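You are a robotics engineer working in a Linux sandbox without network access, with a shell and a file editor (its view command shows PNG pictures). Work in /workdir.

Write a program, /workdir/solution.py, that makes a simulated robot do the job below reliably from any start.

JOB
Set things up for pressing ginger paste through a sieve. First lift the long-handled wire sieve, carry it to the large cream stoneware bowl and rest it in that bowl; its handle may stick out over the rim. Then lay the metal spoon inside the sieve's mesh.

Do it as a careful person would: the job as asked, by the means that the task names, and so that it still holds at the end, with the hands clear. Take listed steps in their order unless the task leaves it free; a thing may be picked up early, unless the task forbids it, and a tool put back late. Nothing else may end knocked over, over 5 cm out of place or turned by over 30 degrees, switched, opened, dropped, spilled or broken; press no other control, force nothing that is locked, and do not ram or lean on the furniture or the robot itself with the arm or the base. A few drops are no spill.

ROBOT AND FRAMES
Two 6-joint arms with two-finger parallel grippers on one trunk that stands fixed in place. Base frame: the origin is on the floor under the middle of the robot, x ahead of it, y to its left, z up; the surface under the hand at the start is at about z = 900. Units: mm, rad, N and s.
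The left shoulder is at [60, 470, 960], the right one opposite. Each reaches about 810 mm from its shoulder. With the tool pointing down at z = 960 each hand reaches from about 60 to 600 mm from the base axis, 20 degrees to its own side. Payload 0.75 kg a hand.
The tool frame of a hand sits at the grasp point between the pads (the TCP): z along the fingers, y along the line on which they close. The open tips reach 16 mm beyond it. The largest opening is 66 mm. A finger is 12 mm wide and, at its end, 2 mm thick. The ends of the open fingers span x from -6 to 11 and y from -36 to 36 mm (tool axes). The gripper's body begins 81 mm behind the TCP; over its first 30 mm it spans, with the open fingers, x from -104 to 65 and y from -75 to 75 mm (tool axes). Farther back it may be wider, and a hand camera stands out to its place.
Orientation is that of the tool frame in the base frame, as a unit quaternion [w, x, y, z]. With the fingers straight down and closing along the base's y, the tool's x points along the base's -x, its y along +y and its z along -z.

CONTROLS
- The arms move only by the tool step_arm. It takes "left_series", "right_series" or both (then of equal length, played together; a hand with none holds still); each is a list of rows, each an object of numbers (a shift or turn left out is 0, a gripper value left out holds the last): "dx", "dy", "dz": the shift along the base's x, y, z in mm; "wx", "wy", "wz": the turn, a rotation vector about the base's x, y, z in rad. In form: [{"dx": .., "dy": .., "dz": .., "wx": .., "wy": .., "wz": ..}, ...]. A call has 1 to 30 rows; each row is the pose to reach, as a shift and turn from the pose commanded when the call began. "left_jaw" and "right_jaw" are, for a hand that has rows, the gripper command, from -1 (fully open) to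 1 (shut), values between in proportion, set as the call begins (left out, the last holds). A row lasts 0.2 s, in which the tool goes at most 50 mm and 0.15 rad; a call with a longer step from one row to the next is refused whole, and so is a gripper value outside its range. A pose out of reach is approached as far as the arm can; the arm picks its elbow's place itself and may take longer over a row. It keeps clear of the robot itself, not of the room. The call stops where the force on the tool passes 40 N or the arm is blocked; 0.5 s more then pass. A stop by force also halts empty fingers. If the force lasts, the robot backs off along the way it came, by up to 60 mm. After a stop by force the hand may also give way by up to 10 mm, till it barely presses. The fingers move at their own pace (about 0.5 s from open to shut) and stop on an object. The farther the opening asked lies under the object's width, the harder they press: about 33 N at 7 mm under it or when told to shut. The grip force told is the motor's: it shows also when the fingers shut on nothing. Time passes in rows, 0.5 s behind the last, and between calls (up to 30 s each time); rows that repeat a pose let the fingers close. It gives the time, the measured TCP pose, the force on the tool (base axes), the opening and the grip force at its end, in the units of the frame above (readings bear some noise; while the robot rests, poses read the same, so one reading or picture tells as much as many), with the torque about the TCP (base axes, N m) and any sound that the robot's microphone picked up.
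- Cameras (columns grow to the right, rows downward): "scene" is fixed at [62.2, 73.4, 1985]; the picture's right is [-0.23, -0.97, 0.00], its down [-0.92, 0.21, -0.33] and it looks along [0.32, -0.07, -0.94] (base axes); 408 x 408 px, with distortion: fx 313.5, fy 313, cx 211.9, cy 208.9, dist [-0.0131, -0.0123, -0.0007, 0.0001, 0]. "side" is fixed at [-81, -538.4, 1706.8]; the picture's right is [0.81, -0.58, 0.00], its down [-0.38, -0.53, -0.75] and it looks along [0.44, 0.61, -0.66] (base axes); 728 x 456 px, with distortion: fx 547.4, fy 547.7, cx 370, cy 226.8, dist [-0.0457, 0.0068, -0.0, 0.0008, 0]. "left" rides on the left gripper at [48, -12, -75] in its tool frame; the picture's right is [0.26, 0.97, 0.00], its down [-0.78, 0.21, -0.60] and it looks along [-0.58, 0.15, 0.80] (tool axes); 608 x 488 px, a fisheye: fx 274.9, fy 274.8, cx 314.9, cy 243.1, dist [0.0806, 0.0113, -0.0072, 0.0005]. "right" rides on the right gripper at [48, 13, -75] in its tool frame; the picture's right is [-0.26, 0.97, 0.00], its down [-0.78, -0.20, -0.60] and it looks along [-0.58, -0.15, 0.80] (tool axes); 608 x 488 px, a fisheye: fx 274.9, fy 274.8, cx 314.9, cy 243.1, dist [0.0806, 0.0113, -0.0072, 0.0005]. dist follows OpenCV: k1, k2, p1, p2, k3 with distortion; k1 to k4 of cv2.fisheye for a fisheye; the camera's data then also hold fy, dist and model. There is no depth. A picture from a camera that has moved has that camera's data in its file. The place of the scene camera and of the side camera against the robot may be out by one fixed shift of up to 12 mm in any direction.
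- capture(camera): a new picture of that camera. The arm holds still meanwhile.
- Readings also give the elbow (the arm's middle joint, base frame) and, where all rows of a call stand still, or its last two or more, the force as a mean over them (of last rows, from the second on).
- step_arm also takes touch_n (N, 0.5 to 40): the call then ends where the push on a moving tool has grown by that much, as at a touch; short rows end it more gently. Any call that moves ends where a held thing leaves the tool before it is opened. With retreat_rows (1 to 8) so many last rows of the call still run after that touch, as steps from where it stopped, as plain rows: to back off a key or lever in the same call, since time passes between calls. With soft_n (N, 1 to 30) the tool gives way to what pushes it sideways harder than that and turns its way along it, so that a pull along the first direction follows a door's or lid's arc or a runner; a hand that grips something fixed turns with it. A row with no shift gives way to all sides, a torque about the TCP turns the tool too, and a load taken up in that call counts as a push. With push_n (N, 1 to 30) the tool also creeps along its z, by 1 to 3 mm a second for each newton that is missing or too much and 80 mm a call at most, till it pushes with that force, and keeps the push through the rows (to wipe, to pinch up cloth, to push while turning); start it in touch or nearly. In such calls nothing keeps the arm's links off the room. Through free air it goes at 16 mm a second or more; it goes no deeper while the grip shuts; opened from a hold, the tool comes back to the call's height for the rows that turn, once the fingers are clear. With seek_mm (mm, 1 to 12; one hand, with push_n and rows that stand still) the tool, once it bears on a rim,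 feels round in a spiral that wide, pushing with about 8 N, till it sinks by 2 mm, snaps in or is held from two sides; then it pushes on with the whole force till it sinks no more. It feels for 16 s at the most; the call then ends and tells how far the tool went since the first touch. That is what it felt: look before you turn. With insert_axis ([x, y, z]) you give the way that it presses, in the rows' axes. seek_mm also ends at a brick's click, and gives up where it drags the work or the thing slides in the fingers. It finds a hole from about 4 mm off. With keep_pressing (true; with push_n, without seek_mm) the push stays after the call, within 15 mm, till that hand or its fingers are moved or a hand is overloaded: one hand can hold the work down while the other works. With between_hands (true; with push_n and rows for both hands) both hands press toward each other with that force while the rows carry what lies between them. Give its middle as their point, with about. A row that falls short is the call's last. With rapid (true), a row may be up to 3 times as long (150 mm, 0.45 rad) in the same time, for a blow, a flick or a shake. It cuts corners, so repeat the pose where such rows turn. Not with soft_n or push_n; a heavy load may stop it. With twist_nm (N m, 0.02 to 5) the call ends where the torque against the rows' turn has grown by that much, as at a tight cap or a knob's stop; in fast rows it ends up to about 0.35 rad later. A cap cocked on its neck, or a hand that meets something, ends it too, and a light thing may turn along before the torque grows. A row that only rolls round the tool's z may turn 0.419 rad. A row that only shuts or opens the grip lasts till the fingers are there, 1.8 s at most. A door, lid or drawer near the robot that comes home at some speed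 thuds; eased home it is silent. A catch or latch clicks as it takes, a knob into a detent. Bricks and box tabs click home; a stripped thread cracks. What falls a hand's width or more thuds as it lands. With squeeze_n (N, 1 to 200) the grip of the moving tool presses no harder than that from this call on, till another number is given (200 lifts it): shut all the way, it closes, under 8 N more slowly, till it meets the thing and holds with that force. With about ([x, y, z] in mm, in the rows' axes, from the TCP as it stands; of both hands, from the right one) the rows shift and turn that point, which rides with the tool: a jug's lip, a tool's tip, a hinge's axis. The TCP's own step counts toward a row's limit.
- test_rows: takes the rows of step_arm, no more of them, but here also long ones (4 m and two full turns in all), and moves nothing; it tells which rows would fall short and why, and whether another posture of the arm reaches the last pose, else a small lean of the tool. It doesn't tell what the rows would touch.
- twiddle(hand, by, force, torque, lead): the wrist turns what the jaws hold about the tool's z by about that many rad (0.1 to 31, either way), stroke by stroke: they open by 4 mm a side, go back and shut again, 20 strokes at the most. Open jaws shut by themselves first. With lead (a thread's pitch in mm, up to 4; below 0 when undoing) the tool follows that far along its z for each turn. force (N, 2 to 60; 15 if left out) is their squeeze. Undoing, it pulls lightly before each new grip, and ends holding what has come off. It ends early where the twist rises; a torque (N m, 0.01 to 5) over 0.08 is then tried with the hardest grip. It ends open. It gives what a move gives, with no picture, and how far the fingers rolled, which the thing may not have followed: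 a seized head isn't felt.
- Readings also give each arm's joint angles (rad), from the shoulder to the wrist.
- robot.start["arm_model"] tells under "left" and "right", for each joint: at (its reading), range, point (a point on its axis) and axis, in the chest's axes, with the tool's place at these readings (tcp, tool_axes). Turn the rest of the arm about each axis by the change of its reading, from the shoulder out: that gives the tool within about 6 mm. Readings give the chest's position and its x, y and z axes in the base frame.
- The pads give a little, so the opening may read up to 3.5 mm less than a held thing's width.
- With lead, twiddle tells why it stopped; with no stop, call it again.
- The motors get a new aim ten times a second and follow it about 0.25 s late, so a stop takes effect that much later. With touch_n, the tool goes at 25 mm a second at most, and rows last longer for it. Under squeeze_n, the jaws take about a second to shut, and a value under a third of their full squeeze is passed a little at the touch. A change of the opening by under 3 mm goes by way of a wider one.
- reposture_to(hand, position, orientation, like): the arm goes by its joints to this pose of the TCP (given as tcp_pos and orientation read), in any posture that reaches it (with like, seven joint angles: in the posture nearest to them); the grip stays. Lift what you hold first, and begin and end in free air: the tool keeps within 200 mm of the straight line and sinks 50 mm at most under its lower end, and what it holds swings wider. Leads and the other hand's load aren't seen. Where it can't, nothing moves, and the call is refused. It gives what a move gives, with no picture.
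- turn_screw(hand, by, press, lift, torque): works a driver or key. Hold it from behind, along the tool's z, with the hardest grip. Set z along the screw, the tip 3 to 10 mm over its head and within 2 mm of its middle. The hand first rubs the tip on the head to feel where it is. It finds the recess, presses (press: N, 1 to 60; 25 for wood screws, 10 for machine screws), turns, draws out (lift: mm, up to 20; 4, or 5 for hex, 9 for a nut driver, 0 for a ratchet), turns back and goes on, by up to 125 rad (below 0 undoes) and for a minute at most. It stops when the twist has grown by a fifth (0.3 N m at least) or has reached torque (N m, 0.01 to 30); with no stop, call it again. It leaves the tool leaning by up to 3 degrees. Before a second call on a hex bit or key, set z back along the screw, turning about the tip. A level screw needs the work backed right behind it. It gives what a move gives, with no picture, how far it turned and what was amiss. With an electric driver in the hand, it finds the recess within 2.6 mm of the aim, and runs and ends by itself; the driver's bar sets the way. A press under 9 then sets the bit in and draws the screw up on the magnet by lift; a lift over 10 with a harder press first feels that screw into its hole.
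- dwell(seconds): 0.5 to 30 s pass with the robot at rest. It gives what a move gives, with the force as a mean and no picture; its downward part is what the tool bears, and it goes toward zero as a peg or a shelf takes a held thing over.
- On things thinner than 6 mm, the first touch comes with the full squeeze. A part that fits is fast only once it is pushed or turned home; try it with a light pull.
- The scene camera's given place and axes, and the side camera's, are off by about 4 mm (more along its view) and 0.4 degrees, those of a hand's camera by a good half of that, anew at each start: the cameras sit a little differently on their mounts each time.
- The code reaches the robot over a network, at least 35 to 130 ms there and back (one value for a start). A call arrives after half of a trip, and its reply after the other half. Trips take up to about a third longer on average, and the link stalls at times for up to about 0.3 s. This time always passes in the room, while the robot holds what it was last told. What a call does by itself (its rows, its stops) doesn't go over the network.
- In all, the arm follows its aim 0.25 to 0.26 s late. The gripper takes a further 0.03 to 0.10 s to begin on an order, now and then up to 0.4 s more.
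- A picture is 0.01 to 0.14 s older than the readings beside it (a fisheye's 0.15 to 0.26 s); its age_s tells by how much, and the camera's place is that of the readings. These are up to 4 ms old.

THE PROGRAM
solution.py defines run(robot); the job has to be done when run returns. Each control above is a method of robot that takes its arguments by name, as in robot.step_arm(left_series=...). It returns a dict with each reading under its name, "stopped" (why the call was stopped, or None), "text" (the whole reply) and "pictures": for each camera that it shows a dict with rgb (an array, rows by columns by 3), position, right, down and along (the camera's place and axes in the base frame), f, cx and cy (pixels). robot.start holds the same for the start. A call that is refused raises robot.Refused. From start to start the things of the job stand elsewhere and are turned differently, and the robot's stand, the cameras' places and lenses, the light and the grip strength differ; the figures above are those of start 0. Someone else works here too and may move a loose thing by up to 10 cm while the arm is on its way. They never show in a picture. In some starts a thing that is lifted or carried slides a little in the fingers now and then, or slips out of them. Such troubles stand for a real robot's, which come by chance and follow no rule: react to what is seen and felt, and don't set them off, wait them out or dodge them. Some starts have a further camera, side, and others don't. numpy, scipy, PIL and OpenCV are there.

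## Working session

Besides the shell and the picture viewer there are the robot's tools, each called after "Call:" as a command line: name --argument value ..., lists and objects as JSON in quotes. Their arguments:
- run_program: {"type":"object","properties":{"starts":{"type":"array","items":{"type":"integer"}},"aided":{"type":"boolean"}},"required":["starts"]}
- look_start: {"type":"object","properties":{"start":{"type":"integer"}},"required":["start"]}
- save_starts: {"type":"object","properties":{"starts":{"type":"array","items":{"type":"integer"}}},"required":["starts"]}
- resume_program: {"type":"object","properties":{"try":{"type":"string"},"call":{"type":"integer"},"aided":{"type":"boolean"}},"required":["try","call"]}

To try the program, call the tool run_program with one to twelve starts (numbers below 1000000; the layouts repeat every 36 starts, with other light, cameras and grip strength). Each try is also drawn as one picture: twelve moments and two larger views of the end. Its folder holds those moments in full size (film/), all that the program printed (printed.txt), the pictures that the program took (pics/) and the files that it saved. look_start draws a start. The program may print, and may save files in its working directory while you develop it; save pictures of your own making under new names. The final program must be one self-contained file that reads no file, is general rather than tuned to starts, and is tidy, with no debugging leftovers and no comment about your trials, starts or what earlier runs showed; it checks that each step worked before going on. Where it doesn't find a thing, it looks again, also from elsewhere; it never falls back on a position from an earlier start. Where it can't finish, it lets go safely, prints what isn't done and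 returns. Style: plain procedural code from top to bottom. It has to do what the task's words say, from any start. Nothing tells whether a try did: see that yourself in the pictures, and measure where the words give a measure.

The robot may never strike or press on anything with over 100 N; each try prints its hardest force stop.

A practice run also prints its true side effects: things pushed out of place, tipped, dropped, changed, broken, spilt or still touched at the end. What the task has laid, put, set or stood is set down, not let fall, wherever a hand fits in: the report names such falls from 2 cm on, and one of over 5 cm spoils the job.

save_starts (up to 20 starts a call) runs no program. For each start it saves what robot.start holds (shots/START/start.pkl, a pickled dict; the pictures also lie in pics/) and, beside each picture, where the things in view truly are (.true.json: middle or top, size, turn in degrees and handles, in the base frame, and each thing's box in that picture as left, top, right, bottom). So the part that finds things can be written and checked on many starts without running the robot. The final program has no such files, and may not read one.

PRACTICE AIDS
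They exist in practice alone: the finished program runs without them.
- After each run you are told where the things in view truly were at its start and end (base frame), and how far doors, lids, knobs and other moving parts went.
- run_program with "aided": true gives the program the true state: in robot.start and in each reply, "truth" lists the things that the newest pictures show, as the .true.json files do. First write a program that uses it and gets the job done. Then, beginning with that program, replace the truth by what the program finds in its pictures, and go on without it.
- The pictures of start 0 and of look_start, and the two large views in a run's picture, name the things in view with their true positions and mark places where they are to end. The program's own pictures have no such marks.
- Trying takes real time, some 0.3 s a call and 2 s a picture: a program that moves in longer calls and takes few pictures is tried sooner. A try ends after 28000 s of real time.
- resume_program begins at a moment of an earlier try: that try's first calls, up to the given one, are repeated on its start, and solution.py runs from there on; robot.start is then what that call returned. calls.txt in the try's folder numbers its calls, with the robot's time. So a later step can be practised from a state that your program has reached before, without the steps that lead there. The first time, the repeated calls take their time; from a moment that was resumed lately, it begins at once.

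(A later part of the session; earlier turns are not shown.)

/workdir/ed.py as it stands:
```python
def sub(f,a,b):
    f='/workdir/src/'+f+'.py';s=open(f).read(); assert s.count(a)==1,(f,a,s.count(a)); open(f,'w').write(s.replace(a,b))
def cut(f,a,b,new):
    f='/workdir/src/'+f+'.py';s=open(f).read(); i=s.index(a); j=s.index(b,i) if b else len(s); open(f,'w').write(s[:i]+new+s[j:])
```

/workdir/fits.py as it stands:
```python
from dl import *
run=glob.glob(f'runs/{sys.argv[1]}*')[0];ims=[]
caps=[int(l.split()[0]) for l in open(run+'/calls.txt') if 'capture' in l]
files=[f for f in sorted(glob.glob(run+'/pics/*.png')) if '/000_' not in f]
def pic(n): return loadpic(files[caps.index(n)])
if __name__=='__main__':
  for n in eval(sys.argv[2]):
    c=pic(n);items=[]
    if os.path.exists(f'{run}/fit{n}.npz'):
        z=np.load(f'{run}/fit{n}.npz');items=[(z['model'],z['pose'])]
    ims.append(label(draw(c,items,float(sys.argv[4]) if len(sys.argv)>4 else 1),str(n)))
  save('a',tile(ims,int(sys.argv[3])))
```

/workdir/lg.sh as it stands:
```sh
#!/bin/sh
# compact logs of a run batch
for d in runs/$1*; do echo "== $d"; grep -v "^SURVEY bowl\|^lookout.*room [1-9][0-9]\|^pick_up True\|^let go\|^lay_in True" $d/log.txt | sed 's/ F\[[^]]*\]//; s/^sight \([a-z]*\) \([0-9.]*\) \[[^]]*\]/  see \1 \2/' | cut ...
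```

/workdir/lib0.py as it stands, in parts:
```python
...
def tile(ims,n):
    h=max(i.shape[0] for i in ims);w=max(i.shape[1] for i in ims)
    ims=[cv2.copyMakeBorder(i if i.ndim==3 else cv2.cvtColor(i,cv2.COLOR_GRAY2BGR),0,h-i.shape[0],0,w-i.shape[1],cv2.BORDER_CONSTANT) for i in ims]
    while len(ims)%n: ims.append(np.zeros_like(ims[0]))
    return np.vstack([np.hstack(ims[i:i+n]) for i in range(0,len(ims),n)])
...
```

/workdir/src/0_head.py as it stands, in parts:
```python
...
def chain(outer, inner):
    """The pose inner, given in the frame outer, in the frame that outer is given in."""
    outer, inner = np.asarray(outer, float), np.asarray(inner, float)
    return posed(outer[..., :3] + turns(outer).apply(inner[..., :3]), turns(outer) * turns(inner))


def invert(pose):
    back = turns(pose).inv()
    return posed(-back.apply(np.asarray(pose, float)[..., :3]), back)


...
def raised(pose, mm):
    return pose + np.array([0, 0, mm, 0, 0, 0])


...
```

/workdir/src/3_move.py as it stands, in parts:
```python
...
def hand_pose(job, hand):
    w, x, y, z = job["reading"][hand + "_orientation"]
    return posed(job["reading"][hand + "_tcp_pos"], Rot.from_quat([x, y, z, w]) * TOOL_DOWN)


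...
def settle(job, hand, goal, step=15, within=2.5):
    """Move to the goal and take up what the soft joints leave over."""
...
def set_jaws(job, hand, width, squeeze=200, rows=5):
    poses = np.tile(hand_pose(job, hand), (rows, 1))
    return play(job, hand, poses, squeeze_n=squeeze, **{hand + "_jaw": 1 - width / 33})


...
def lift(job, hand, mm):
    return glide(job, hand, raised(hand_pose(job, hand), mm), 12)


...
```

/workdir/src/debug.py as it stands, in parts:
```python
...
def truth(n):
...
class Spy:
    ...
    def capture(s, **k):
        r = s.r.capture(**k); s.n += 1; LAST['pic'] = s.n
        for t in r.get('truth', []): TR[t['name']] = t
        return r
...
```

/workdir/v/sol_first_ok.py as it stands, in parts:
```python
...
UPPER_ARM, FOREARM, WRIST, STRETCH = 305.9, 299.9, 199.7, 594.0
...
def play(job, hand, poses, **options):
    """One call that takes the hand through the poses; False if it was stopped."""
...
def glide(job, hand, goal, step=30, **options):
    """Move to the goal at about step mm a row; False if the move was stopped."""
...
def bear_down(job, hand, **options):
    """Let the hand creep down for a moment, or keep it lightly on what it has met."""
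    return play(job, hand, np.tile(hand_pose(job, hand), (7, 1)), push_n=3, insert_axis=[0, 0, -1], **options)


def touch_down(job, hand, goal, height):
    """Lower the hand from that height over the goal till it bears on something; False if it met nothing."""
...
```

Call:
run_program --starts '[0,2,3,4,6,7]' --aided true

```text
start 0: the program ran to its end; ended at 145 s after 75 calls; force stops 0; side effects: none; picture: runs/017_start0/film.png
truly, at the start (base frame, mm): sieve middle [339.0, -202.0, 946.0], turned -87.0 degrees; stoneware mixing bowl middle [357.0, 147.0, 962.0], turned -174.0 degrees; spoon middle [587.0, -62.0, 909.0], turned 19.0 degrees; batter tub lid middle [423.0, -535.0, 1105.0], turned -90.0 degrees; batter tub middle [423.0, -535.0, 1003.0], turned -90.0 degrees; yellow citrus reamer middle [524.0, -337.0, 1030.0], turned -90.0 degrees; juicer cup middle [516.0, -336.0, 961.0], turned -90.0 degrees; spare tub lid middle [577.0, -709.0, 1107.0], turned -90.0 degrees; spare tub middle [577.0, -712.0, 1004.0], turned -90.0 degrees; steel milk jug middle [619.0, -386.0, 947.0], turned -150.0 degrees; gold jar lid middle [644.0, -253.0, 1022.0], turned -70.0 degrees
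truly, at the end (base frame, mm): sieve middle [314.0, 68.0, 991.0], turned -115.0 degrees; stoneware mixing bowl middle [359.0, 146.0, 962.0], turned -174.0 degrees; spoon middle [394.0, 102.0, 976.0], turned 137.0 degrees; batter tub lid middle [423.0, -535.0, 1105.0], turned -90.0 degrees; batter tub middle [423.0, -535.0, 1003.0], turned -90.0 degrees; yellow citrus reamer middle [524.0, -337.0, 1030.0], turned -90.0 degrees; spare tub lid middle [577.0, -709.0, 1107.0], turned -90.0 degrees; juicer cup middle [516.0, -336.0, 961.0], turned -90.0 degrees
truly, parts that move: hand soap pump slides from 0 (shut) to 12 (open) mm: -0 at the start, -0 to -0 on the way, -0 at the end; front lid clip turns from 0 (shut) to 110 (open) degrees: 0 at the start, 0 to 0 on the way, 0 at the end; left lid clip turns from 0 (shut) to 110 (open) degrees: 0 at the start, 0 to 0 on the way, 0 at the end; right lid clip turns from 0 (shut) to 110 (open) degrees: 0 at the start, 0 to 0 on the way, 0 at the end
done

start 2: the program ran to its end; ended at 318 s after 149 calls; force stops 1, the hardest at 40 N; side effects: spoon on the floor; spoon was dropped, not set down; spoon was let fall 101 cm into its place; picture: runs/017_start2/film.png
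truly, at the start (base frame, mm): sieve middle [400.0, -180.0, 946.0], turned -90.0 degrees; stoneware mixing bowl middle [450.0, 120.0, 962.0], turned -90.0 degrees; spoon middle [569.0, -116.0, 909.0], turned 63.0 degrees; batter tub lid middle [473.0, -485.0, 1105.0], turned -90.0 degrees; batter tub middle [473.0, -485.0, 1003.0], turned -90.0 degrees; yellow citrus reamer middle [574.0, -287.0, 1030.0], turned -90.0 degrees; spare tub lid middle [627.0, -659.0, 1107.0], turned -90.0 degrees; juicer cup middle [566.0, -286.0, 961.0], turned -90.0 degrees; spare tub middle [627.0, -662.0, 1004.0], turned -90.0 degrees
truly, at the end (base frame, mm): sieve middle [385.0, 182.0, 990.0], turned 136.0 degrees; stoneware mixing bowl middle [450.0, 120.0, 962.0], turned -90.0 degrees; spoon middle [154.0, -230.0, 9.0], turned -153.0 degrees; batter tub lid middle [473.0, -485.0, 1105.0], turned -90.0 degrees; batter tub middle [473.0, -485.0, 1003.0], turned -90.0 degrees; hand soap pump middle [725.0, -136.0, 1091.0], slid to -0.0 (shut 0.0, open 12.0); spare tub lid middle [627.0, -659.0, 1107.0], turned -90.0 degrees; gold jar lid middle [694.0, -203.0, 1022.0], turned -70.0 degrees; yellow citrus reamer middle [574.0, -287.0, 1030.0], turned -90.0 degrees; hand soap bottle middle [733.0, -140.0, 986.0], turned -65.0 degrees; loaf tin middle [710.0, 200.0, 935.0], turned -6.0 degrees
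truly, parts that move: hand soap pump slides from 0 (shut) to 12 (open) mm: -0 at the start, -0 to -0 on the way, -0 at the end; front lid clip turns from 0 (shut) to 110 (open) degrees: 0 at the start, 0 to 0 on the way, 0 at the end; left lid clip turns from 0 (shut) to 110 (open) degrees: 0 at the start, 0 to 0 on the way, 0 at the end
not done

start 3: the program ran to its end; ended at 115 s after 58 calls; force stops 0; side effects: china bowl tipped; china bowl was pushed out of place; china bowl is still touched; picture: runs/017_start3/film.png
truly, at the start (base frame, mm): sieve middle [450.0, -30.0, 946.0], turned -90.0 degrees; stoneware mixing bowl middle [450.0, 309.0, 962.0], turned -83.0 degrees; spoon middle [630.0, 70.0, 909.0], turned 0.0 degrees; batter tub lid middle [523.0, -335.0, 1105.0], turned -90.0 degrees; batter tub middle [523.0, -335.0, 1003.0], turned -90.0 degrees; spare tub lid middle [677.0, -509.0, 1107.0], turned -90.0 degrees; spare tub middle [677.0, -512.0, 1004.0], turned -90.0 degrees
truly, at the end (base frame, mm): sieve middle [451.0, -18.0, 946.0], turned -89.0 degrees; stoneware mixing bowl middle [293.0, 435.0, 931.0], turned -78.0 degrees; spoon middle [630.0, 70.0, 909.0], turned 0.0 degrees; batter tub lid middle [523.0, -335.0, 1105.0], turned -90.0 degrees; batter tub middle [523.0, -335.0, 1003.0], turned -90.0 degrees; spare tub lid middle [677.0, -509.0, 1107.0], turned -90.0 degrees
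truly, parts that move: hand soap pump slides from 0 (shut) to 12 (open) mm: -0 at the start, -0 to -0 on the way, -0 at the end; front lid clip turns from 0 (shut) to 110 (open) degrees: 0 at the start, 0 to 0 on the way, 0 at the end
not done

start 4: the program ran to its end; ended at 151 s after 78 calls; force stops 0; side effects: none; picture: runs/017_start4/film.png
truly, at the start (base frame, mm): sieve middle [350.0, -230.0, 946.0], turned -90.0 degrees; stoneware mixing bowl middle [367.0, 115.0, 962.0], turned 172.0 degrees; spoon middle [515.0, -140.0, 909.0], turned -74.0 degrees; yellow citrus reamer middle [524.0, -337.0, 1030.0], turned -90.0 degrees; batter tub lid middle [423.0, -535.0, 1105.0], turned -90.0 degrees; juicer cup middle [516.0, -336.0, 961.0], turned -90.0 degrees; batter tub middle [423.0, -535.0, 1003.0], turned -90.0 degrees; gold jar lid middle [644.0, -253.0, 1022.0], turned -70.0 degrees; hand soap pump middle [675.0, -186.0, 1091.0], slid to -0.0 (shut 0.0, open 12.0)
truly, at the end (base frame, mm): sieve middle [332.0, 32.0, 990.0], turned -111.0 degrees; stoneware mixing bowl middle [367.0, 113.0, 962.0], turned 173.0 degrees; spoon middle [390.0, 120.0, 964.0], turned -136.0 degrees; batter tub lid middle [423.0, -535.0, 1105.0], turned -90.0 degrees; batter tub middle [423.0, -535.0, 1003.0], turned -90.0 degrees; yellow citrus reamer middle [524.0, -337.0, 1030.0], turned -90.0 degrees; spare tub lid middle [577.0, -709.0, 1107.0], turned -90.0 degrees; juicer cup middle [516.0, -336.0, 961.0], turned -90.0 degrees
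truly, parts that move: hand soap pump slides from 0 (shut) to 12 (open) mm: -0 at the start, -0 to -0 on the way, -0 at the end; front lid clip turns from 0 (shut) to 110 (open) degrees: 0 at the start, 0 to 0 on the way, 0 at the end; left lid clip turns from 0 (shut) to 110 (open) degrees: 0 at the start, 0 to 0 on the way, 0 at the end
done

start 6: the program ran to its end; ended at 355 s after 182 calls; force stops 2, the hardest at 40 N; side effects: china bowl was pushed out of place; picture: runs/017_start6/film.png
truly, at the start (base frame, mm): sieve middle [400.0, -280.0, 946.0], turned -90.0 degrees; stoneware mixing bowl middle [450.0, 20.0, 962.0], turned -90.0 degrees; spoon middle [647.0, -118.0, 909.0], turned 85.0 degrees; yellow citrus reamer middle [574.0, -387.0, 1030.0], turned -90.0 degrees; batter tub lid middle [473.0, -585.0, 1105.0], turned -90.0 degrees; juicer cup middle [566.0, -386.0, 961.0], turned -90.0 degrees
truly, at the end (base frame, mm): sieve middle [396.0, -165.0, 939.0], turned 110.0 degrees; stoneware mixing bowl middle [452.0, 139.0, 962.0], turned -77.0 degrees; spoon middle [647.0, -118.0, 909.0], turned 85.0 degrees; batter tub lid middle [473.0, -585.0, 1105.0], turned -90.0 degrees; juicer cup middle [566.0, -386.0, 961.0], turned -90.0 degrees; yellow citrus reamer middle [574.0, -387.0, 1030.0], turned -90.0 degrees; batter tub middle [473.0, -585.0, 1003.0], turned -90.0 degrees; gold jar lid middle [694.0, -303.0, 1022.0], turned -70.0 degrees; ginger paste jar middle [694.0, -303.0, 962.0], turned -70.0 degrees; hand soap pump middle [725.0, -236.0, 1091.0], slid to -0.0 (shut 0.0, open 12.0); hand soap bottle middle [733.0, -240.0, 986.0], turned -65.0 degrees; loaf tin middle [710.0, 100.0, 935.0],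 turned -6.0 degrees; steel milk jug middle [669.0, -436.0, 947.0], turned -150.0 degrees
truly, parts that move: hand soap pump slides from 0 (shut) to 12 (open) mm: -0 at the start, -0 to -0 on the way, -0 at the end; front lid clip turns from 0 (shut) to 110 (open) degrees: 0 at the start, 0 to 0 on the way, 0 at the end; left lid clip turns from 0 (shut) to 110 (open) degrees: 0 at the start, 0 to 0 on the way, 0 at the end
not done

start 7: the program ran to its end; ended at 313 s after 141 calls; force stops 1, the hardest at 40 N; side effects: none; picture: runs/017_start7/film.png
truly, at the start (base frame, mm): sieve middle [350.0, -230.0, 946.0], turned -90.0 degrees; stoneware mixing bowl middle [360.0, 114.0, 962.0], turned -86.0 degrees; spoon middle [585.0, -90.0, 909.0], turned -75.0 degrees; yellow citrus reamer middle [524.0, -337.0, 1030.0], turned -90.0 degrees; juicer cup middle [516.0, -337.0, 961.0], turned -90.0 degrees; batter tub lid middle [423.0, -535.0, 1105.0], turned -90.0 degrees; hand soap pump middle [675.0, -186.0, 1091.0], slid to -0.0 (shut 0.0, open 12.0); gold jar lid middle [644.0, -253.0, 1022.0], turned -70.0 degrees; batter tub middle [423.0, -535.0, 1003.0], turned -90.0 degrees; ginger paste jar middle [644.0, -253.0, 962.0], turned -70.0 degrees
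truly, at the end (base frame, mm): sieve middle [320.0, 31.0, 990.0], turned -111.0 degrees; stoneware mixing bowl middle [357.0, 111.0, 962.0], turned -85.0 degrees; spoon middle [606.0, -47.0, 909.0], turned -79.0 degrees; loaf tin middle [660.0, 150.0, 935.0], turned -6.0 degrees; hand soap bottle middle [683.0, -190.0, 986.0], turned -65.0 degrees; hand soap pump middle [675.0, -186.0, 1091.0], slid to -0.0 (shut 0.0, open 12.0); ginger paste jar middle [644.0, -253.0, 962.0], turned -70.0 degrees; gold jar lid middle [644.0, -253.0, 1022.0], turned -70.0 degrees; left lid clip middle [791.0, -169.0, 1100.0], turned to 0.0 degrees (shut 0.0, open 110.0); spice jar middle [908.0, 21.0, 958.0], turned -90.0 degrees; spice jar middle [908.0, -31.0, 958.0], turned -70.0 degrees; lid middle [908.0, 21.0, 1002.0], turned -90.0 degrees; spice jar middle [908.0, 73.0, 958.0], turned -110.0 degrees; lid middle [908.0, -31.0, 1002.0], turned -70.0 degrees; wooden caddy middle [908.0, 15.0, 962.0], turned -90.0 degrees; lid middle [908.0, 73.0, 1002.0], turned -110.0 degrees
truly, parts that move: hand soap pump slides from 0 (shut) to 12 (open) mm: -0 at the start, -0 to -0 on the way, -0 at the end; front lid clip turns from 0 (shut) to 110 (open) degrees: 0 at the start, 0 to 0 on the way, 0 at the end; left lid clip turns from 0 (shut) to 110 (open) degrees: 0 at the start, 0 to 0 on the way, 0 at the end; right lid clip turns from 0 (shut) to 110 (open) degrees: 0 at the start, 0 to 0 on the way, 0 at the end; back lid clip turns from 0 (shut) to 110 (open) degrees: 0 at the start, 0 to 0 on the way, 0 at the end
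not done
```

```bash
cd /workdir; ./lg.sh 017
```

```text
== runs/017_start0
SURVEY spoon 0.62 [16 -0 -0 -0]
PLAN sieve cost 1.1 right [116 0 0 180 34 0] via None
  see sieve 0.38 err [0 -1 -2 2 1 -1] pic 12
  see sieve 0.47 err [-4 8 -8 2 0 1] pic 15
shut t35 r [343 -248 961 96 40 -2] w22.9
rest cost 0.4 [348 141 1003 -115 18 0] hand [301 41 1039 65 16 0]
  see bowl 0.43 err [0 5 -7 0 -6 1] pic 24
touch True t55 r [306 40 1044 63 14 6] w22.9 dz 10
SURVEY spoon 0.61 [16 -0 -0 -0]
PLAN spoon cost 3.8 right [-70 0 16 0 24 0] via None
  see spoon 0.49 err [9 5 -1 2 5 -1] pic 45
  see spoon 0.46 err [5 8 1 3 7 -0] pic 48
touch True t105 r [526 -79 921 21 33 -0] w39.5 dz 14
shut t108 r [530 -82 921 21 33 -0] w10.1
rest cost 3.0 [365 84 986 131 -45 -36] hand [384 47 1045 146 -24 -27]
  see sieve 0.44 err [5 2 -1 1 -1 -1] pic 58
END sieve [343 132 997 -114 17 0] spoon [394 102 967 137 -45 44] bowl [359 146]
== runs/017_start2
SURVEY spoon 0.76 [3 -3 -3 -0]
PLAN sieve cost 3.6 right [116 0 0 180 31 0] via None
  see sieve 0.45 err [-5 -9 -11 -2 2 -1] pic 13
  see sieve 0.33 err [29 174 -8 15 5 -3] pic 17
SURVEY spoon 0.69 [6 -5 -2 -0]
PLAN sieve cost 2.9 right [116 0 0 180 1 0] via [424 -117 980 155 -6 0]
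  see sieve 0.40 err [1 -13 -9 -2 -0 -3] pic 27
  see sieve 0.51 err [2 -6 -9 -3 1 -2] pic 31
shut t72 r [396 -297 961 87 6 2] w22.2
route room 3 top 1152
touch True t95 r [324 -71 958 -25 8 2] w22.2 dz -9
SURVEY spoon 0.54 [7 -2 -1 -0]
PLAN sieve cost 0.5 left [116 0 0 180 19 0] via None
  see sieve 0.46 err [-7 -15 1 -2 -2 -0] pic 60
  see sieve 0.46 err [6 -16 -3 -2 -4 -2] pic 63
  see sieve 0.41 err [0 -14 -1 -2 -3 -2] pic 67
shut t148 l [324 -76 961 -25 28 2] w21.4
rest cost 0.2 [443 119 997 135 21 0] hand [366 195 1039 -45 -2 0]
  see bowl 0.29 err [-0 -10 8 0 -4 1] pic 77
touch True t178 l [361 196 1049 -45 -5 -2] w23.8 dz -6
STOP t185 l [366 194 1175 -45 -2 -1] w46.0 goal [360 197 1180 -45 -4 -2] stopped in row 6 (left hand): the force on the tool passed its limit a
SURVEY spoon 0.77 [1 -4 -1 -0]
PLAN spoon cost 5.2 right [-10 0 16 0 16 0] via [437 -150 900 -33 0 0]
  see spoon 0.53 err [-5 -9 -1 -3 0 -2] pic 100
  see spoon 0.55 err [-3 -8 -1 -3 1 -0] pic 104
touch True t230 r [562 -134 915 60 18 -1] w39.8 dz -0
shut t232 r [560 -129 914 60 18 -1] w7.4
touch True t252 r [424 -148 918 -32 16 -0] w7.4 dz 2
SURVEY spoon 0.86 [3 -6 0 -0]
PLAN spoon cost 1.6 left [-50 0 16 -10 40 0] via None
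  see spoon 0.45 err [-3 -14 0 -2 7 -7] pic 134
  see spoon 0.39 err [-5 -10 1 -3 0 1] pic 137
touch True t302 l [382 -134 925 -46 39 6] w40.2 dz 8
shut t305 l [381 -135 923 -46 40 6] w1.6
rest cost 0.3 [393 161 986 -45 -44 0] hand [376 179 1032 -45 -3 0]
STOP t312 l [416 46 1179 -42 31 -2] w0.0 goal [414 141 1178 -46 17 1] stopped in row 8 (left hand): the held thing left the tool; the comman
lay_in False t312 l [416 46 1179 -42 31 -2] w0.0
SOUND heard: thud
END sieve [434 133 997 135 17 0] spoon [432 -148 900 -29 0 4] bowl [450 120]
== runs/017_start3
SURVEY spoon 0.53 [-5 6 1 -0]
PLAN sieve cost 3.4 left [122 0 0 0 48 0] via None
  see sieve 0.54 err [4 -2 -6 -1 -5 -2] pic 11
  see sieve 0.34 err [-0 -10 -5 -0 -4 0] pic 14
shut t39 l [447 -98 951 -94 41 4] w24.7
rest cost 0.5 [462 292 1003 -40 18 0] hand [551 217 1041 -40 66 -0]
short [-1 -1 5 -0 1 0] of [416 330 1131 -40 30 0]
  see bowl 0.17 err [77 -62 -2 -0 -3 9] pic 26
lay_in False t52 l [415 329 1136 -40 31 0] w22.4
short [-1 1 -6 -5 6 8] of [449 -98 998 -90 38 0]
touch True t70 l [448 -98 949 -94 43 5] w21.8 dz -3
END sieve [450 44 980 -89 -6 -0] spoon [630 70 900 0 0 0] bowl [293 435]
== runs/017_start4
SURVEY spoon 0.58 [2 -3 -1 -0]
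PLAN sieve cost 0.8 right [116 0 0 180 28 0] via None
  see sieve 0.40 err [6 -0 -2 -5 -0 -4] pic 12
  see sieve 0.47 err [13 6 -3 -4 -1 -3] pic 16
shut t36 r [355 -278 962 84 35 4] w22.8
rest cost 0.5 [377 106 1003 -120 18 0] hand [322 10 1039 60 10 -0]
short [1 2 -9 -0 -1 0] of [329 22 1135 60 30 -0]
  see bowl 0.39 err [10 2 2 0 -4 -3] pic 26
touch True t57 r [320 13 1033 59 10 3] w22.8 dz -18
SURVEY spoon 0.60 [2 -4 -1 -0]
PLAN spoon cost 2.6 right [-30 0 16 180 32 0] via None
  see spoon 0.52 err [2 2 -1 -5 1 -2] pic 45
  see spoon 0.38 err [1 1 -1 -4 0 -1] pic 48
touch True t110 r [510 -110 918 101 32 2] w40.6 dz 4
shut t112 r [509 -109 918 101 32 2] w9.1
rest cost 2.3 [384 124 963 -138 -14 0] hand [402 140 986 42 46 0]
short [1 1 -5 0 -0 -0] of [312 67 1098 42 30 0]
  see sieve 0.36 err [3 2 -1 -3 -2 -2] pic 61
END sieve [357 98 996 -111 17 0] spoon [390 120 955 -136 -20 24] bowl [367 113]
== runs/017_start6
SURVEY spoon 0.52 [5 -5 -5 -0]
PLAN sieve cost 0.5 right [116 0 0 180 19 0] via None
route room -200 top 1260
  see sieve 0.40 err [-5 7 4 -3 -4 -2] pic 13
  see sieve 0.44 err [7 14 8 -3 -6 -2] pic 17
  see sieve 0.40 err [8 15 9 -3 -7 -3] pic 19
shut t42 r [403 -315 962 86 32 4] w20.9
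rest cost 0.6 [454 19 1003 -130 18 0] hand [383 -65 1039 50 1 0]
  see bowl 0.19 err [-9 -23 -2 0 -3 2] pic 30
rest cost 485165356.7 [436 107 1007 -125 15 0] hand [372 16 1037 55 4 0]
lay_in False t52 r [400 -47 1137 49 24 0] w24.3
route room -15 top 1177
touch True t67 r [403 -316 977 86 32 4] w24.1 dz 14
SURVEY spoon 0.52 [10 -4 -1 -0]
PLAN sieve cost 4.1 right [116 0 0 180 1 0] via [414 -222 980 109 -6 0]
  see sieve 0.38 err [-11 -2 -2 -2 -10 -2] pic 52
  see sieve 0.47 err [2 3 8 -2 -4 -1] pic 56
  see sieve 0.43 err [1 7 1 -3 -6 0] pic 59
shut t120 r [395 -323 956 85 13 -0] w20.5
short [0 -1 7 -0 -0 1] of [376 -100 981 -71 7 0]
touch True t144 r [377 -100 961 -71 6 1] w20.3 dz -6
SURVEY spoon 0.50 [10 -8 -1 -0]
PLAN sieve cost 2.3 left [116 0 0 180 19 0] via None
  see sieve 0.46 err [-1 4 -1 1 -0 2] pic 89
  see sieve 0.54 err [10 -7 -7 2 -3 1] pic 92
  see sieve 0.48 err [11 -8 -7 2 -2 -0] pic 96
shut t196 l [385 -86 955 -65 28 0] w20.5
rest cost 0.2 [452 135 997 140 21 0] hand [369 204 1039 -40 -2 0]
STOP t199 l [385 -86 1008 -65 29 0] w20.3 goal [374 -69 1164 -67 45 3] stopped in row 3 (left hand): the force on the tool passed its limit a
lay_in False t199 l [385 -86 1008 -65 29 0] w20.3
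short [-1 1 10 -0 1 0] of [385 -85 1000 -65 28 0]
touch True t217 l [387 -85 953 -65 28 1] w23.6 dz -2
SURVEY spoon 0.53 [10 -4 -1 -0]
PLAN sieve cost 5.7 right [122 0 0 0 36 0] via [423 -219 980 107 -6 0]
  see sieve 0.51 err [-7 -4 0 -0 2 6] pic 126
  see sieve 0.36 err [-5 -9 -5 -1 3 5] pic 129
shut t265 r [374 -73 944 107 17 5] w23.4
touch True t279 r [374 -103 968 108 30 -1] w23.4 dz 1
SURVEY spoon 0.51 [10 -8 -1 -0]
PLAN sieve cost 1.8 left [116 0 0 180 28 0] via None
  see sieve 0.48 err [2 2 -4 3 -0 2] pic 154
  see sieve 0.55 err [13 -12 -8 2 -3 1] pic 158
  see sieve 0.46 err [9 -7 -8 1 1 1] pic 162
shut t331 l [384 -118 961 -67 34 -1] w22.1
rest cost 0.2 [451 135 997 140 21 0] hand [368 205 1039 -40 7 0]
STOP t334 l [382 -118 1006 -67 35 -0] w22.1 goal [371 -98 1168 -69 51 3] stopped in row 3 (left hand): the force on the tool passed its limit a
lay_in False t334 l [382 -118 1006 -67 35 -0] w22.1
short [2 -0 13 0 1 0] of [383 -117 975 -67 33 -1]
touch True t349 l [385 -119 943 -67 34 -0] w22.1 dz -17
END sieve [420 -216 980 112 -6 -0] spoon [647 -118 900 85 0 0] bowl [452 139]
== runs/017_start7
SURVEY spoon 0.78 [8 -8 1 -0]
PLAN sieve cost 0.8 right [116 0 0 180 25 0] via None
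  see sieve 0.42 err [9 16 4 -2 -5 -2] pic 13
  see sieve 0.38 err [12 18 3 -2 -3 2] pic 16
shut t36 r [358 -266 962 88 34 -2] w21.1
rest cost 1.8 [366 119 1009 -115 15 0] hand [318 18 1039 65 10 0]
short [1 2 -13 -0 -1 0] of [324 30 1135 65 30 0]
  see bowl 0.38 err [6 8 4 -0 -5 -2] pic 26
short [2 1 -6 -0 9 -1] of [315 11 1096 65 6 4]
short [1 2 -7 -0 4 -0] of [315 11 1071 65 6 4]
touch True t62 r [316 14 1025 64 11 3] w21.1 dz -26
SURVEY spoon 0.75 [8 -7 2 -0]
PLAN spoon cost 4.9 right [-50 0 16 150 40 0] via None
  see spoon 0.50 err [6 11 0 1 -5 1] pic 49
  see spoon 0.33 err [8 13 1 2 -1 9] pic 53
touch True t113 r [579 -28 928 84 46 -11] w39.7 dz 11
shut t116 r [580 -28 924 84 46 -11] w0.0
pick_up False t116 r [580 -28 924 84 46 -11] w0.0
SURVEY spoon 0.68 [5 -10 -0 2]
PLAN spoon cost 4.6 right [-50 0 16 160 44 0] via None
short [0 -1 -5 -1 -1 1] of [583 -150 1010 73 30 0]
  see spoon 0.49 err [5 11 0 0 -0 -13] pic 72
  see spoon 0.33 err [10 5 -0 0 -2 -10] pic 76
touch True t172 r [605 -34 926 79 51 -8] w40.2 dz 7
shut t174 r [605 -33 924 79 51 -9] w10.8
rest cost 2.2 [379 135 963 -128 -13 0] hand [407 171 990 52 57 0]
STOP t178 r [608 -34 1078 88 55 -20] w0.0 goal [599 -37 1098 90 56 -22] stopped in row 6 (right hand): the held thing left the tool; the comma
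lay_in False t178 r [608 -34 1078 88 55 -20] w0.0
SURVEY spoon 0.69 [7 -8 2 -0]
PLAN spoon cost 11.2 right [-30 0 16 140 48 0] via None
  see spoon 0.45 err [13 -1 -0 -5 5 6] pic 97
  see spoon 0.43 err [12 -2 -3 1 -2 -8] pic 100
touch True t232 r [633 -3 922 45 53 8] w39.7 dz 8
shut t235 r [636 -6 922 45 53 8] w1.9
rest cost 3.0 [365 118 967 -119 -5 0] hand [379 143 986 61 53 0]
STOP t238 r [630 -6 950 46 53 7] w1.6 goal [625 -10 1098 51 66 1] stopped in row 2 (right hand): the force on the tool passed its limit
lay_in False t238 r [630 -6 950 46 53 7] w1.6
short [-47 -25 3 21 8 -26] of [633 -0 959 82 49 12]
short [-44 -23 -2 20 7 -25] of [633 -0 928 82 49 12]
touch True t258 r [592 -23 925 103 58 -15] w1.6 dz 11
SURVEY spoon 0.58 [6 -10 -1 2]
PLAN spoon cost 8.6 right [-50 0 16 140 48 0] via None
  see spoon 0.43 err [11 4 1 -8 7 -8] pic 130
  see spoon 0.36 err [12 13 -2 -1 3 -24] pic 133
short [-8 -3 1 6 8 -8] of [597 12 925 69 43 6]
touch True t306 r [592 11 925 75 52 -2] w40.0 dz 11
shut t308 r [592 11 925 76 52 -3] w0.0
pick_up False t308 r [592 11 925 76 52 -3] w0.0
END sieve [345 96 996 -111 17 0] spoon [604 -47 900 -65 -2 17] bowl [357 111]
```

```bash
cd /workdir; cat > film.py <<'E'
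import sys,glob,cv2,numpy as np
from lib0 import tile
ims=[]
for a in sys.argv[2:]:
    r,idx=a.split(':');fs=sorted(glob.glob(f'runs/{r}/film/*.png'))
    for i in eval(f'[{idx}]'):
        im=cv2.imread(fs[i]);im=cv2.resize(im,(400,400));cv2.putText(im,r[4:]+' '+fs[i].split('/')[-1][:-4],(4,16),0,0.5,(0,255,255),1);ims.append(im)
cv2.imwrite('v/b.png',tile(ims,int(sys.argv[1])))
E
python film.py 4 017_start3:3,4,5,6 017_start6:1,2,3,4; python fits.py 017_start3 "[11,14,26]" 3 0.7; cp v/a.png v/c.png;  python fits.py 017_start6 "[13,19,30]" 3 0.7; python -c "
import cv2,numpy as np
cv2.imwrite('v/a.png',np.vstack([cv2.imread('v/c.png'),cv2.imread('v/a.png')]))"
```

```text
(no output)
```

View /workdir/v/b.png

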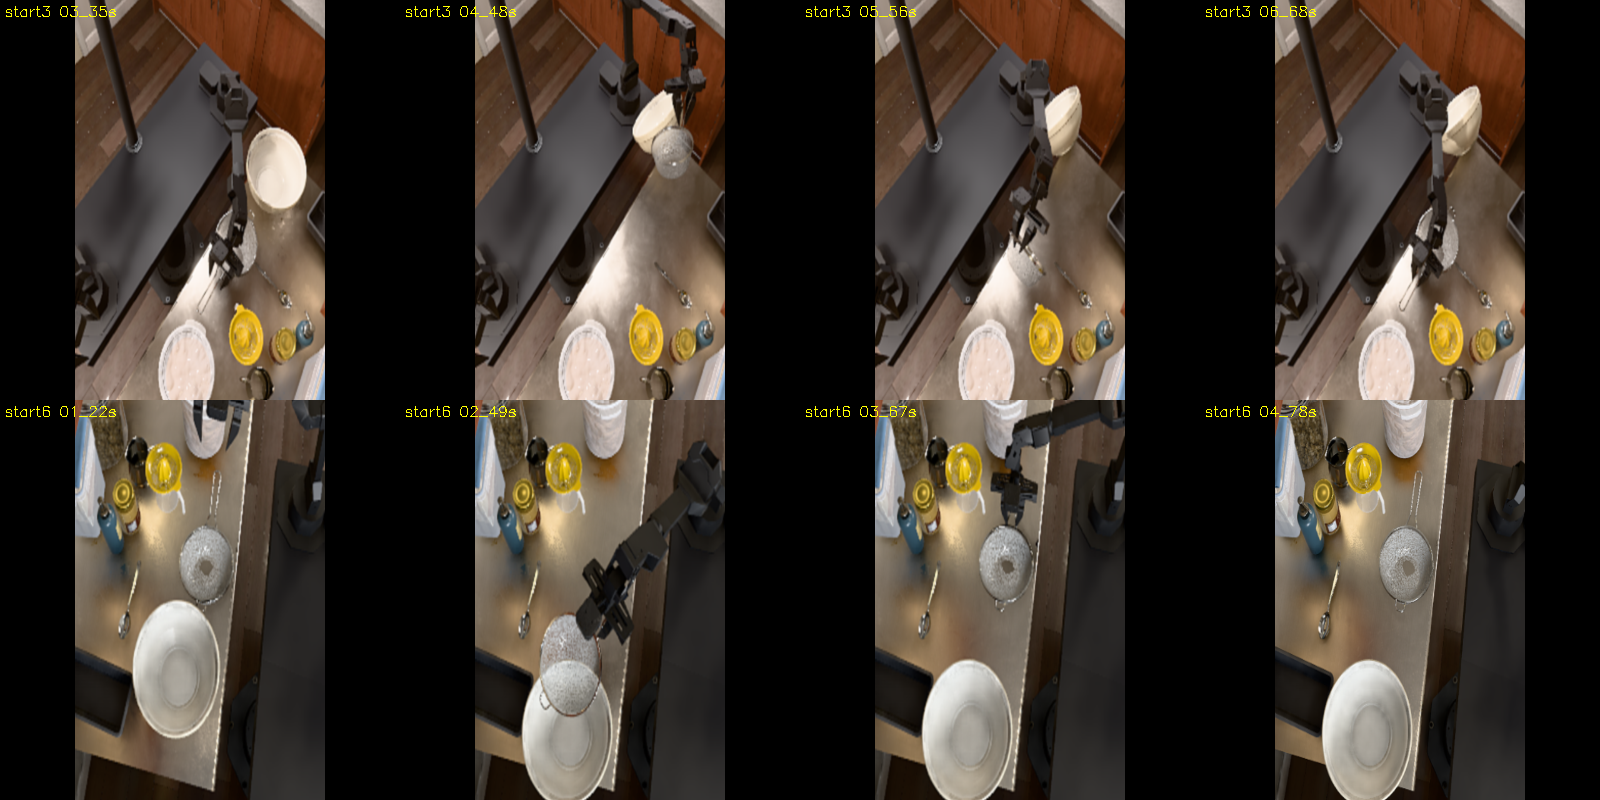

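View /workdir/v/a.png

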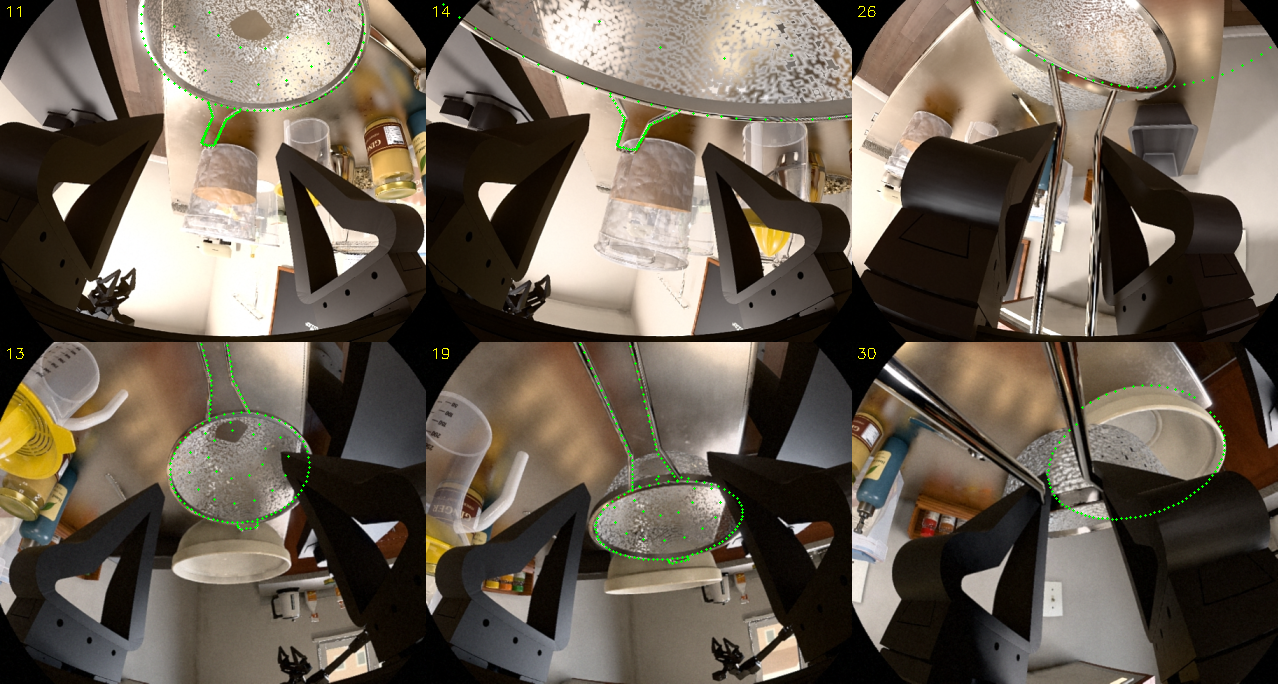

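```bash
cd /workdir
cat > mkprobe.sh <<'E'
#!/bin/sh
# mkprobe.sh file : library + debug hooks + probe's run
cd /workdir; cat src/0_head.py src/1_vision.py src/1b_find.py src/2_plan.py src/3_move.py src/4_act.py $1 src/debug.py > solution.py
E
chmod +x mkprobe.sh
cat > p1.py <<'E'
def run(robot):
    job={'robot':robot,'reading':robot.start};h='right'
    def inhand():
        robot.capture(camera=h);return chain(invert(truth('sieve')),hand_pose(job,h))
    robot.capture(camera=h)
    for xs,dz,ang in ((116,0,19),(116,-10,19),(116,-18,19),(108,-10,19),(116,-10,32),(116,0,32),(116,-10,5)):
        robot.capture(camera=h);s=truth('sieve')
        goal=chain(s,[xs,0,dz,180,ang,0])
        set_jaws(job,h,54,rows=2);settle(job,h,raised(goal,40));settle(job,h,goal,10);set_jaws(job,h,0)
        a=inhand();lift(job,h,50);out=['%s'%a,'f%.0f'%job['reading'][h+'_grasp_force']]
        for sq in (200,24,18,14,11,8,6):
            set_jaws(job,h,0,squeeze=sq,rows=7);b=inhand();out.append('%d:%.0f/w%.1f'%(sq,b[4]-a[4],job['reading'][h+'_grip_width']))
            if abs(b[4]-a[4])>8:break
        print(xs,dz,ang,*out)
        settle(job,h,goal,8);set_jaws(job,h,54);lift(job,h,60)
E
./mkprobe.sh p1.py
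```

```text
(no output)
```

Call:
resume_program --try "017_start6" --call 19 --aided true

```text
start 6: the program ran to its end; ended at 189 s after 122 calls; force stops 0; side effects: none; picture: runs/018_start6/film.png
truly, at the start (base frame, mm): sieve middle [400.0, -280.0, 946.0], turned -90.0 degrees; stoneware mixing bowl middle [450.0, 20.0, 962.0], turned -90.0 degrees; spoon middle [647.0, -118.0, 909.0], turned 85.0 degrees; yellow citrus reamer middle [574.0, -387.0, 1030.0], turned -90.0 degrees; batter tub lid middle [473.0, -585.0, 1105.0], turned -90.0 degrees; juicer cup middle [566.0, -386.0, 961.0], turned -90.0 degrees
truly, at the end (base frame, mm): sieve middle [371.0, -289.0, 946.0], turned -72.0 degrees; stoneware mixing bowl middle [450.0, 20.0, 962.0], turned -90.0 degrees; spoon middle [647.0, -118.0, 909.0], turned 85.0 degrees; juicer cup middle [566.0, -386.0, 961.0], turned -90.0 degrees; yellow citrus reamer middle [574.0, -387.0, 1030.0], turned -90.0 degrees; batter tub middle [473.0, -585.0, 1003.0], turned -90.0 degrees; batter tub lid middle [473.0, -585.0, 1105.0], turned -90.0 degrees; gold jar lid middle [694.0, -303.0, 1022.0], turned -70.0 degrees; ginger paste jar middle [694.0, -303.0, 962.0], turned -70.0 degrees; steel milk jug middle [669.0, -436.0, 947.0], turned -150.0 degrees; hand soap bottle middle [733.0, -240.0, 986.0], turned -65.0 degrees; hand soap pump middle [725.0, -236.0, 1091.0], slid to -0.0 (shut 0.0, open 12.0); front lid clip middle [788.0, -316.0, 1100.0], turned to 0.0 degrees (shut 0.0, open 110.0)
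truly, parts that move: hand soap pump slides from 0 (shut) to 12 (open) mm: -0 at the start, -0 to -0 on the way, -0 at the end; front lid clip turns from 0 (shut) to 110 (open) degrees: 0 at the start, 0 to 0 on the way, 0 at the end; left lid clip turns from 0 (shut) to 110 (open) degrees: 0 at the start, 0 to 0 on the way, 0 at the end
116 0 19 [115.   2.  -1. 178.  18.   0.] f21 200:16/w22.1
116 -10 19 [117.   3. -11. 178.  19.   0.] f21 200:17/w19.8
116 -18 19 [117.   3. -20. 178.  18.   0.] f21 200:15/w19.6
108 -10 19 [107.   3. -12. 178.  18.  -0.] f21 200:20/w19.6
116 -10 32 [117.   5. -11. 180.  31.   0.] f21 200:10/w19.6
116 0 32 [ 116.    5.   -0. -180.   31.   -0.] f21 200:17/w21.4
116 -10 5 [116.  -1. -13. 176.   4.   0.] f21 200:0/w20.3 24:0/w20.3 18:0/w20.3 14:3/w20.5 11:20/w20.3
```

```bash
cd /workdir
cat > p2.py <<'E'
def run(robot):
    job={'robot':robot,'reading':robot.start};h='right'
    def inhand():
        robot.capture(camera=h);return chain(invert(truth('sieve')),hand_pose(job,h))
    def W():return 'w%.1f'%job['reading'][h+'_grip_width']
    for xs,dz,ang,sq in ((116,-3,25,200),(125,-3,25,8),(135,-6,25,8)):
        robot.capture(camera=h);s=truth('sieve')
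        goal=chain(s,[xs,0,dz,180,ang,0])
        set_jaws(job,h,54,rows=2);settle(job,h,raised(goal,40));settle(job,h,goal,10);set_jaws(job,h,0,squeeze=sq)
        print(xs,dz,ang,sq,inhand(),W())
        for up in (50,90):
            settle(job,h,raised(goal,up),10);print('  up',up,inhand(),W())
        set_jaws(job,h,0)
        for d in ([0,0,130,-25,0,0],[0,0,130,10,0,20],[0,0,130,-10,0,-20],[0,0,90,0,0,0]):
            glide(job,h,goal+d,30);print('  d',d,inhand(),W())
        settle(job,h,raised(goal,30),8);set_jaws(job,h,0,squeeze=3);settle(job,h,goal,6);set_jaws(job,h,54);lift(job,h,60)
E
./mkprobe.sh p2.py
```

```text
(no output)
```

Call:
resume_program --try "017_start6" --call 19 --aided true

```text
start 6: the program ran to its end; ended at 147 s after 84 calls; force stops 0; side effects: none; picture: runs/019_start6/film.png
truly, at the start (base frame, mm): sieve middle [400.0, -280.0, 946.0], turned -90.0 degrees; stoneware mixing bowl middle [450.0, 20.0, 962.0], turned -90.0 degrees; spoon middle [647.0, -118.0, 909.0], turned 85.0 degrees; yellow citrus reamer middle [574.0, -387.0, 1030.0], turned -90.0 degrees; batter tub lid middle [473.0, -585.0, 1105.0], turned -90.0 degrees; juicer cup middle [566.0, -386.0, 961.0], turned -90.0 degrees
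truly, at the end (base frame, mm): sieve middle [378.0, -289.0, 939.0], turned -84.0 degrees; stoneware mixing bowl middle [450.0, 20.0, 962.0], turned -90.0 degrees; spoon middle [647.0, -118.0, 909.0], turned 85.0 degrees; juicer cup middle [566.0, -386.0, 961.0], turned -90.0 degrees; yellow citrus reamer middle [574.0, -387.0, 1030.0], turned -90.0 degrees; batter tub middle [476.0, -585.0, 1003.0], turned -92.0 degrees; batter tub lid middle [476.0, -585.0, 1105.0], turned -92.0 degrees; steel milk jug middle [669.0, -436.0, 947.0], turned -150.0 degrees; ginger paste jar middle [694.0, -303.0, 962.0], turned -70.0 degrees; gold jar lid middle [694.0, -303.0, 1022.0], turned -70.0 degrees; hand soap bottle middle [733.0, -240.0, 986.0], turned -65.0 degrees; hand soap pump middle [725.0, -236.0, 1091.0], slid to -0.0 (shut 0.0, open 12.0); front lid clip middle [788.0, -316.0, 1100.0], turned to 0.0 degrees (shut 0.0, open 110.0)
truly, parts that move: hand soap pump slides from 0 (shut) to 12 (open) mm: -0 at the start, -0 to -0 on the way, -0 at the end; front lid clip turns from 0 (shut) to 110 (open) degrees: 0 at the start, 0 to 0 on the way, 0 at the end
116 -3 25 200 [117.   4.  -5. 179.  23.  -0.] w21.4
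  up 50 [117.   3.  -7. 178.  45.   1.] w21.1
  up 90 [ 118.    1.   -7. -180.   45.   -0.] w21.1
  d [0, 0, 130, -25, 0, 0] [ 116.    1.  -11. -178.   43.   -1.] w21.1
  d [0, 0, 130, 10, 0, 20] [122.   0.  -5. 160.  43.  23.] w21.1
  d [0, 0, 130, -10, 0, -20] [ 116.    1.  -13. -160.   41.  -23.] w21.1
  d [0, 0, 90, 0, 0, 0] [ 117.    1.   -7. -179.   45.   -1.] w21.1
125 -3 25 8 [125.   4.  -5. 179.  24.  -0.] w21.8
  up 50 [124.   3.  -7. 179.  45.   0.] w21.4
  up 90 [ 128.    0.    5. -179.   53.   -1.] w24.3
  d [0, 0, 130, -25, 0, 0] [ 127.   -1.    1. -176.   51.   -3.] w24.3
  d [0, 0, 130, 10, 0, 20] [132.   2.   6. 155.  49.  29.] w24.3
  d [0, 0, 130, -10, 0, -20] [ 126.   -3.   -2. -153.   47.  -28.] w24.3
  d [0, 0, 90, 0, 0, 0] [ 127.    0.    4. -177.   53.   -2.] w24.3
135 -6 25 8 [ 130.    7.    6. -180.   24.   -0.] w23.2
  up 50 [ 134.    6.    5. -178.   44.    0.] w23.0
  up 90 [ 136.    4.    4. -177.   52.   -0.] w23.0
  d [0, 0, 130, -25, 0, 0] [ 132.    2.    2. -175.   50.   -2.] w22.9
  d [0, 0, 130, 10, 0, 20] [139.   2.   5. 164.  50.  21.] w22.9
  d [0, 0, 130, -10, 0, -20] [ 132.    2.   -0. -158.   47.  -21.] w22.9
  d [0, 0, 90, 0, 0, 0] [ 135.    4.    5. -177.   51.   -1.] w22.9
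```

```bash
cd /workdir
cat > p3.py <<'E'
def run(robot):
    job={'robot':robot,'reading':robot.start};h='right'
    def look():
        robot.capture(camera='scene');return truth('spoon')
    def W():return job['reading'][h+'_grip_width']
    def grab(g):
        s=look();s[2]=900;s[4:]=0
        goal=chain(s,g);goal[5]=g[5]
        set_jaws(job,h,36,rows=2);settle(job,h,raised(goal,50));touch_down(job,h,goal,10)
        if abs(g[5])>1: bear_down(job,h,right_jaw=1-16/33);bear_down(job,h)
        bear_down(job,h,right_jaw=1);return goal
    def put(g,place):
        goal=chain(place,g);goal[5]=g[5]
        settle(job,h,raised(goal,35))
        if W()>0.5: settle(job,h,raised(goal,2),8)
        set_jaws(job,h,30,rows=3);lift(job,h,50)
    glide(job,h,np.array([420,-200,1150,60,30,0.]));glide(job,h,np.array([500,-140,1000,100,30,0.]))
    g=[0,0,16,180,28,0];grab(g);lift(job,h,40)
    place=np.array([440,-170,900,-140,0,0.]);put(g,place)
    for x,p,r in CONF:
        g=[x,0,16,180,p,r];goal=grab(g);z=hand_pose(job,h)[2];out=['z%.0f w%.1f'%(z,W())]
        set_jaws(job,h,0,squeeze=20,rows=3);settle(job,h,raised(goal,50))
        for sq in (20,9,4):
            set_jaws(job,h,0,squeeze=sq,rows=3);a=hand_pose(job,h)
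            play(job,h,np.array([a+[0,d,d,0,0,0] for d in (25,-10,25,-10,25,0,0)]))
            s=look();out.append('| %d: w%.1f p%.0f r%.0f z%.0f'%(sq,W(),s[4],s[5],s[2]))
            if W()<0.5 or s[2]<905:break
        print(x,p,r,*out)
        put(g,place)
CONF=[(x,p,0) for p in (20,36,48) for x in (-50,-25,0,15,28)]+[(10,25,15),(10,40,15),(22,25,-22),(60,30,0)]
E
sed -i 's/set_jaws(job,h,36,rows=2)/set_jaws(job,h,36 if g[0]<40 else 60,rows=2)/' p3.py; ./mkprobe.sh p3.py; sed -n 36,46p runs/017_start4/calls.txt
```

```text
36 65.8 s step_arm
37 70.0 s step_arm
38 70.0 s capture
39 70.1 s capture
40 72.4 s capture
41 72.7 s capture
42 92.2 s step_arm
43 96.2 s step_arm
44 97.2 s step_arm
45 97.2 s capture
46 99.6 s step_arm
```

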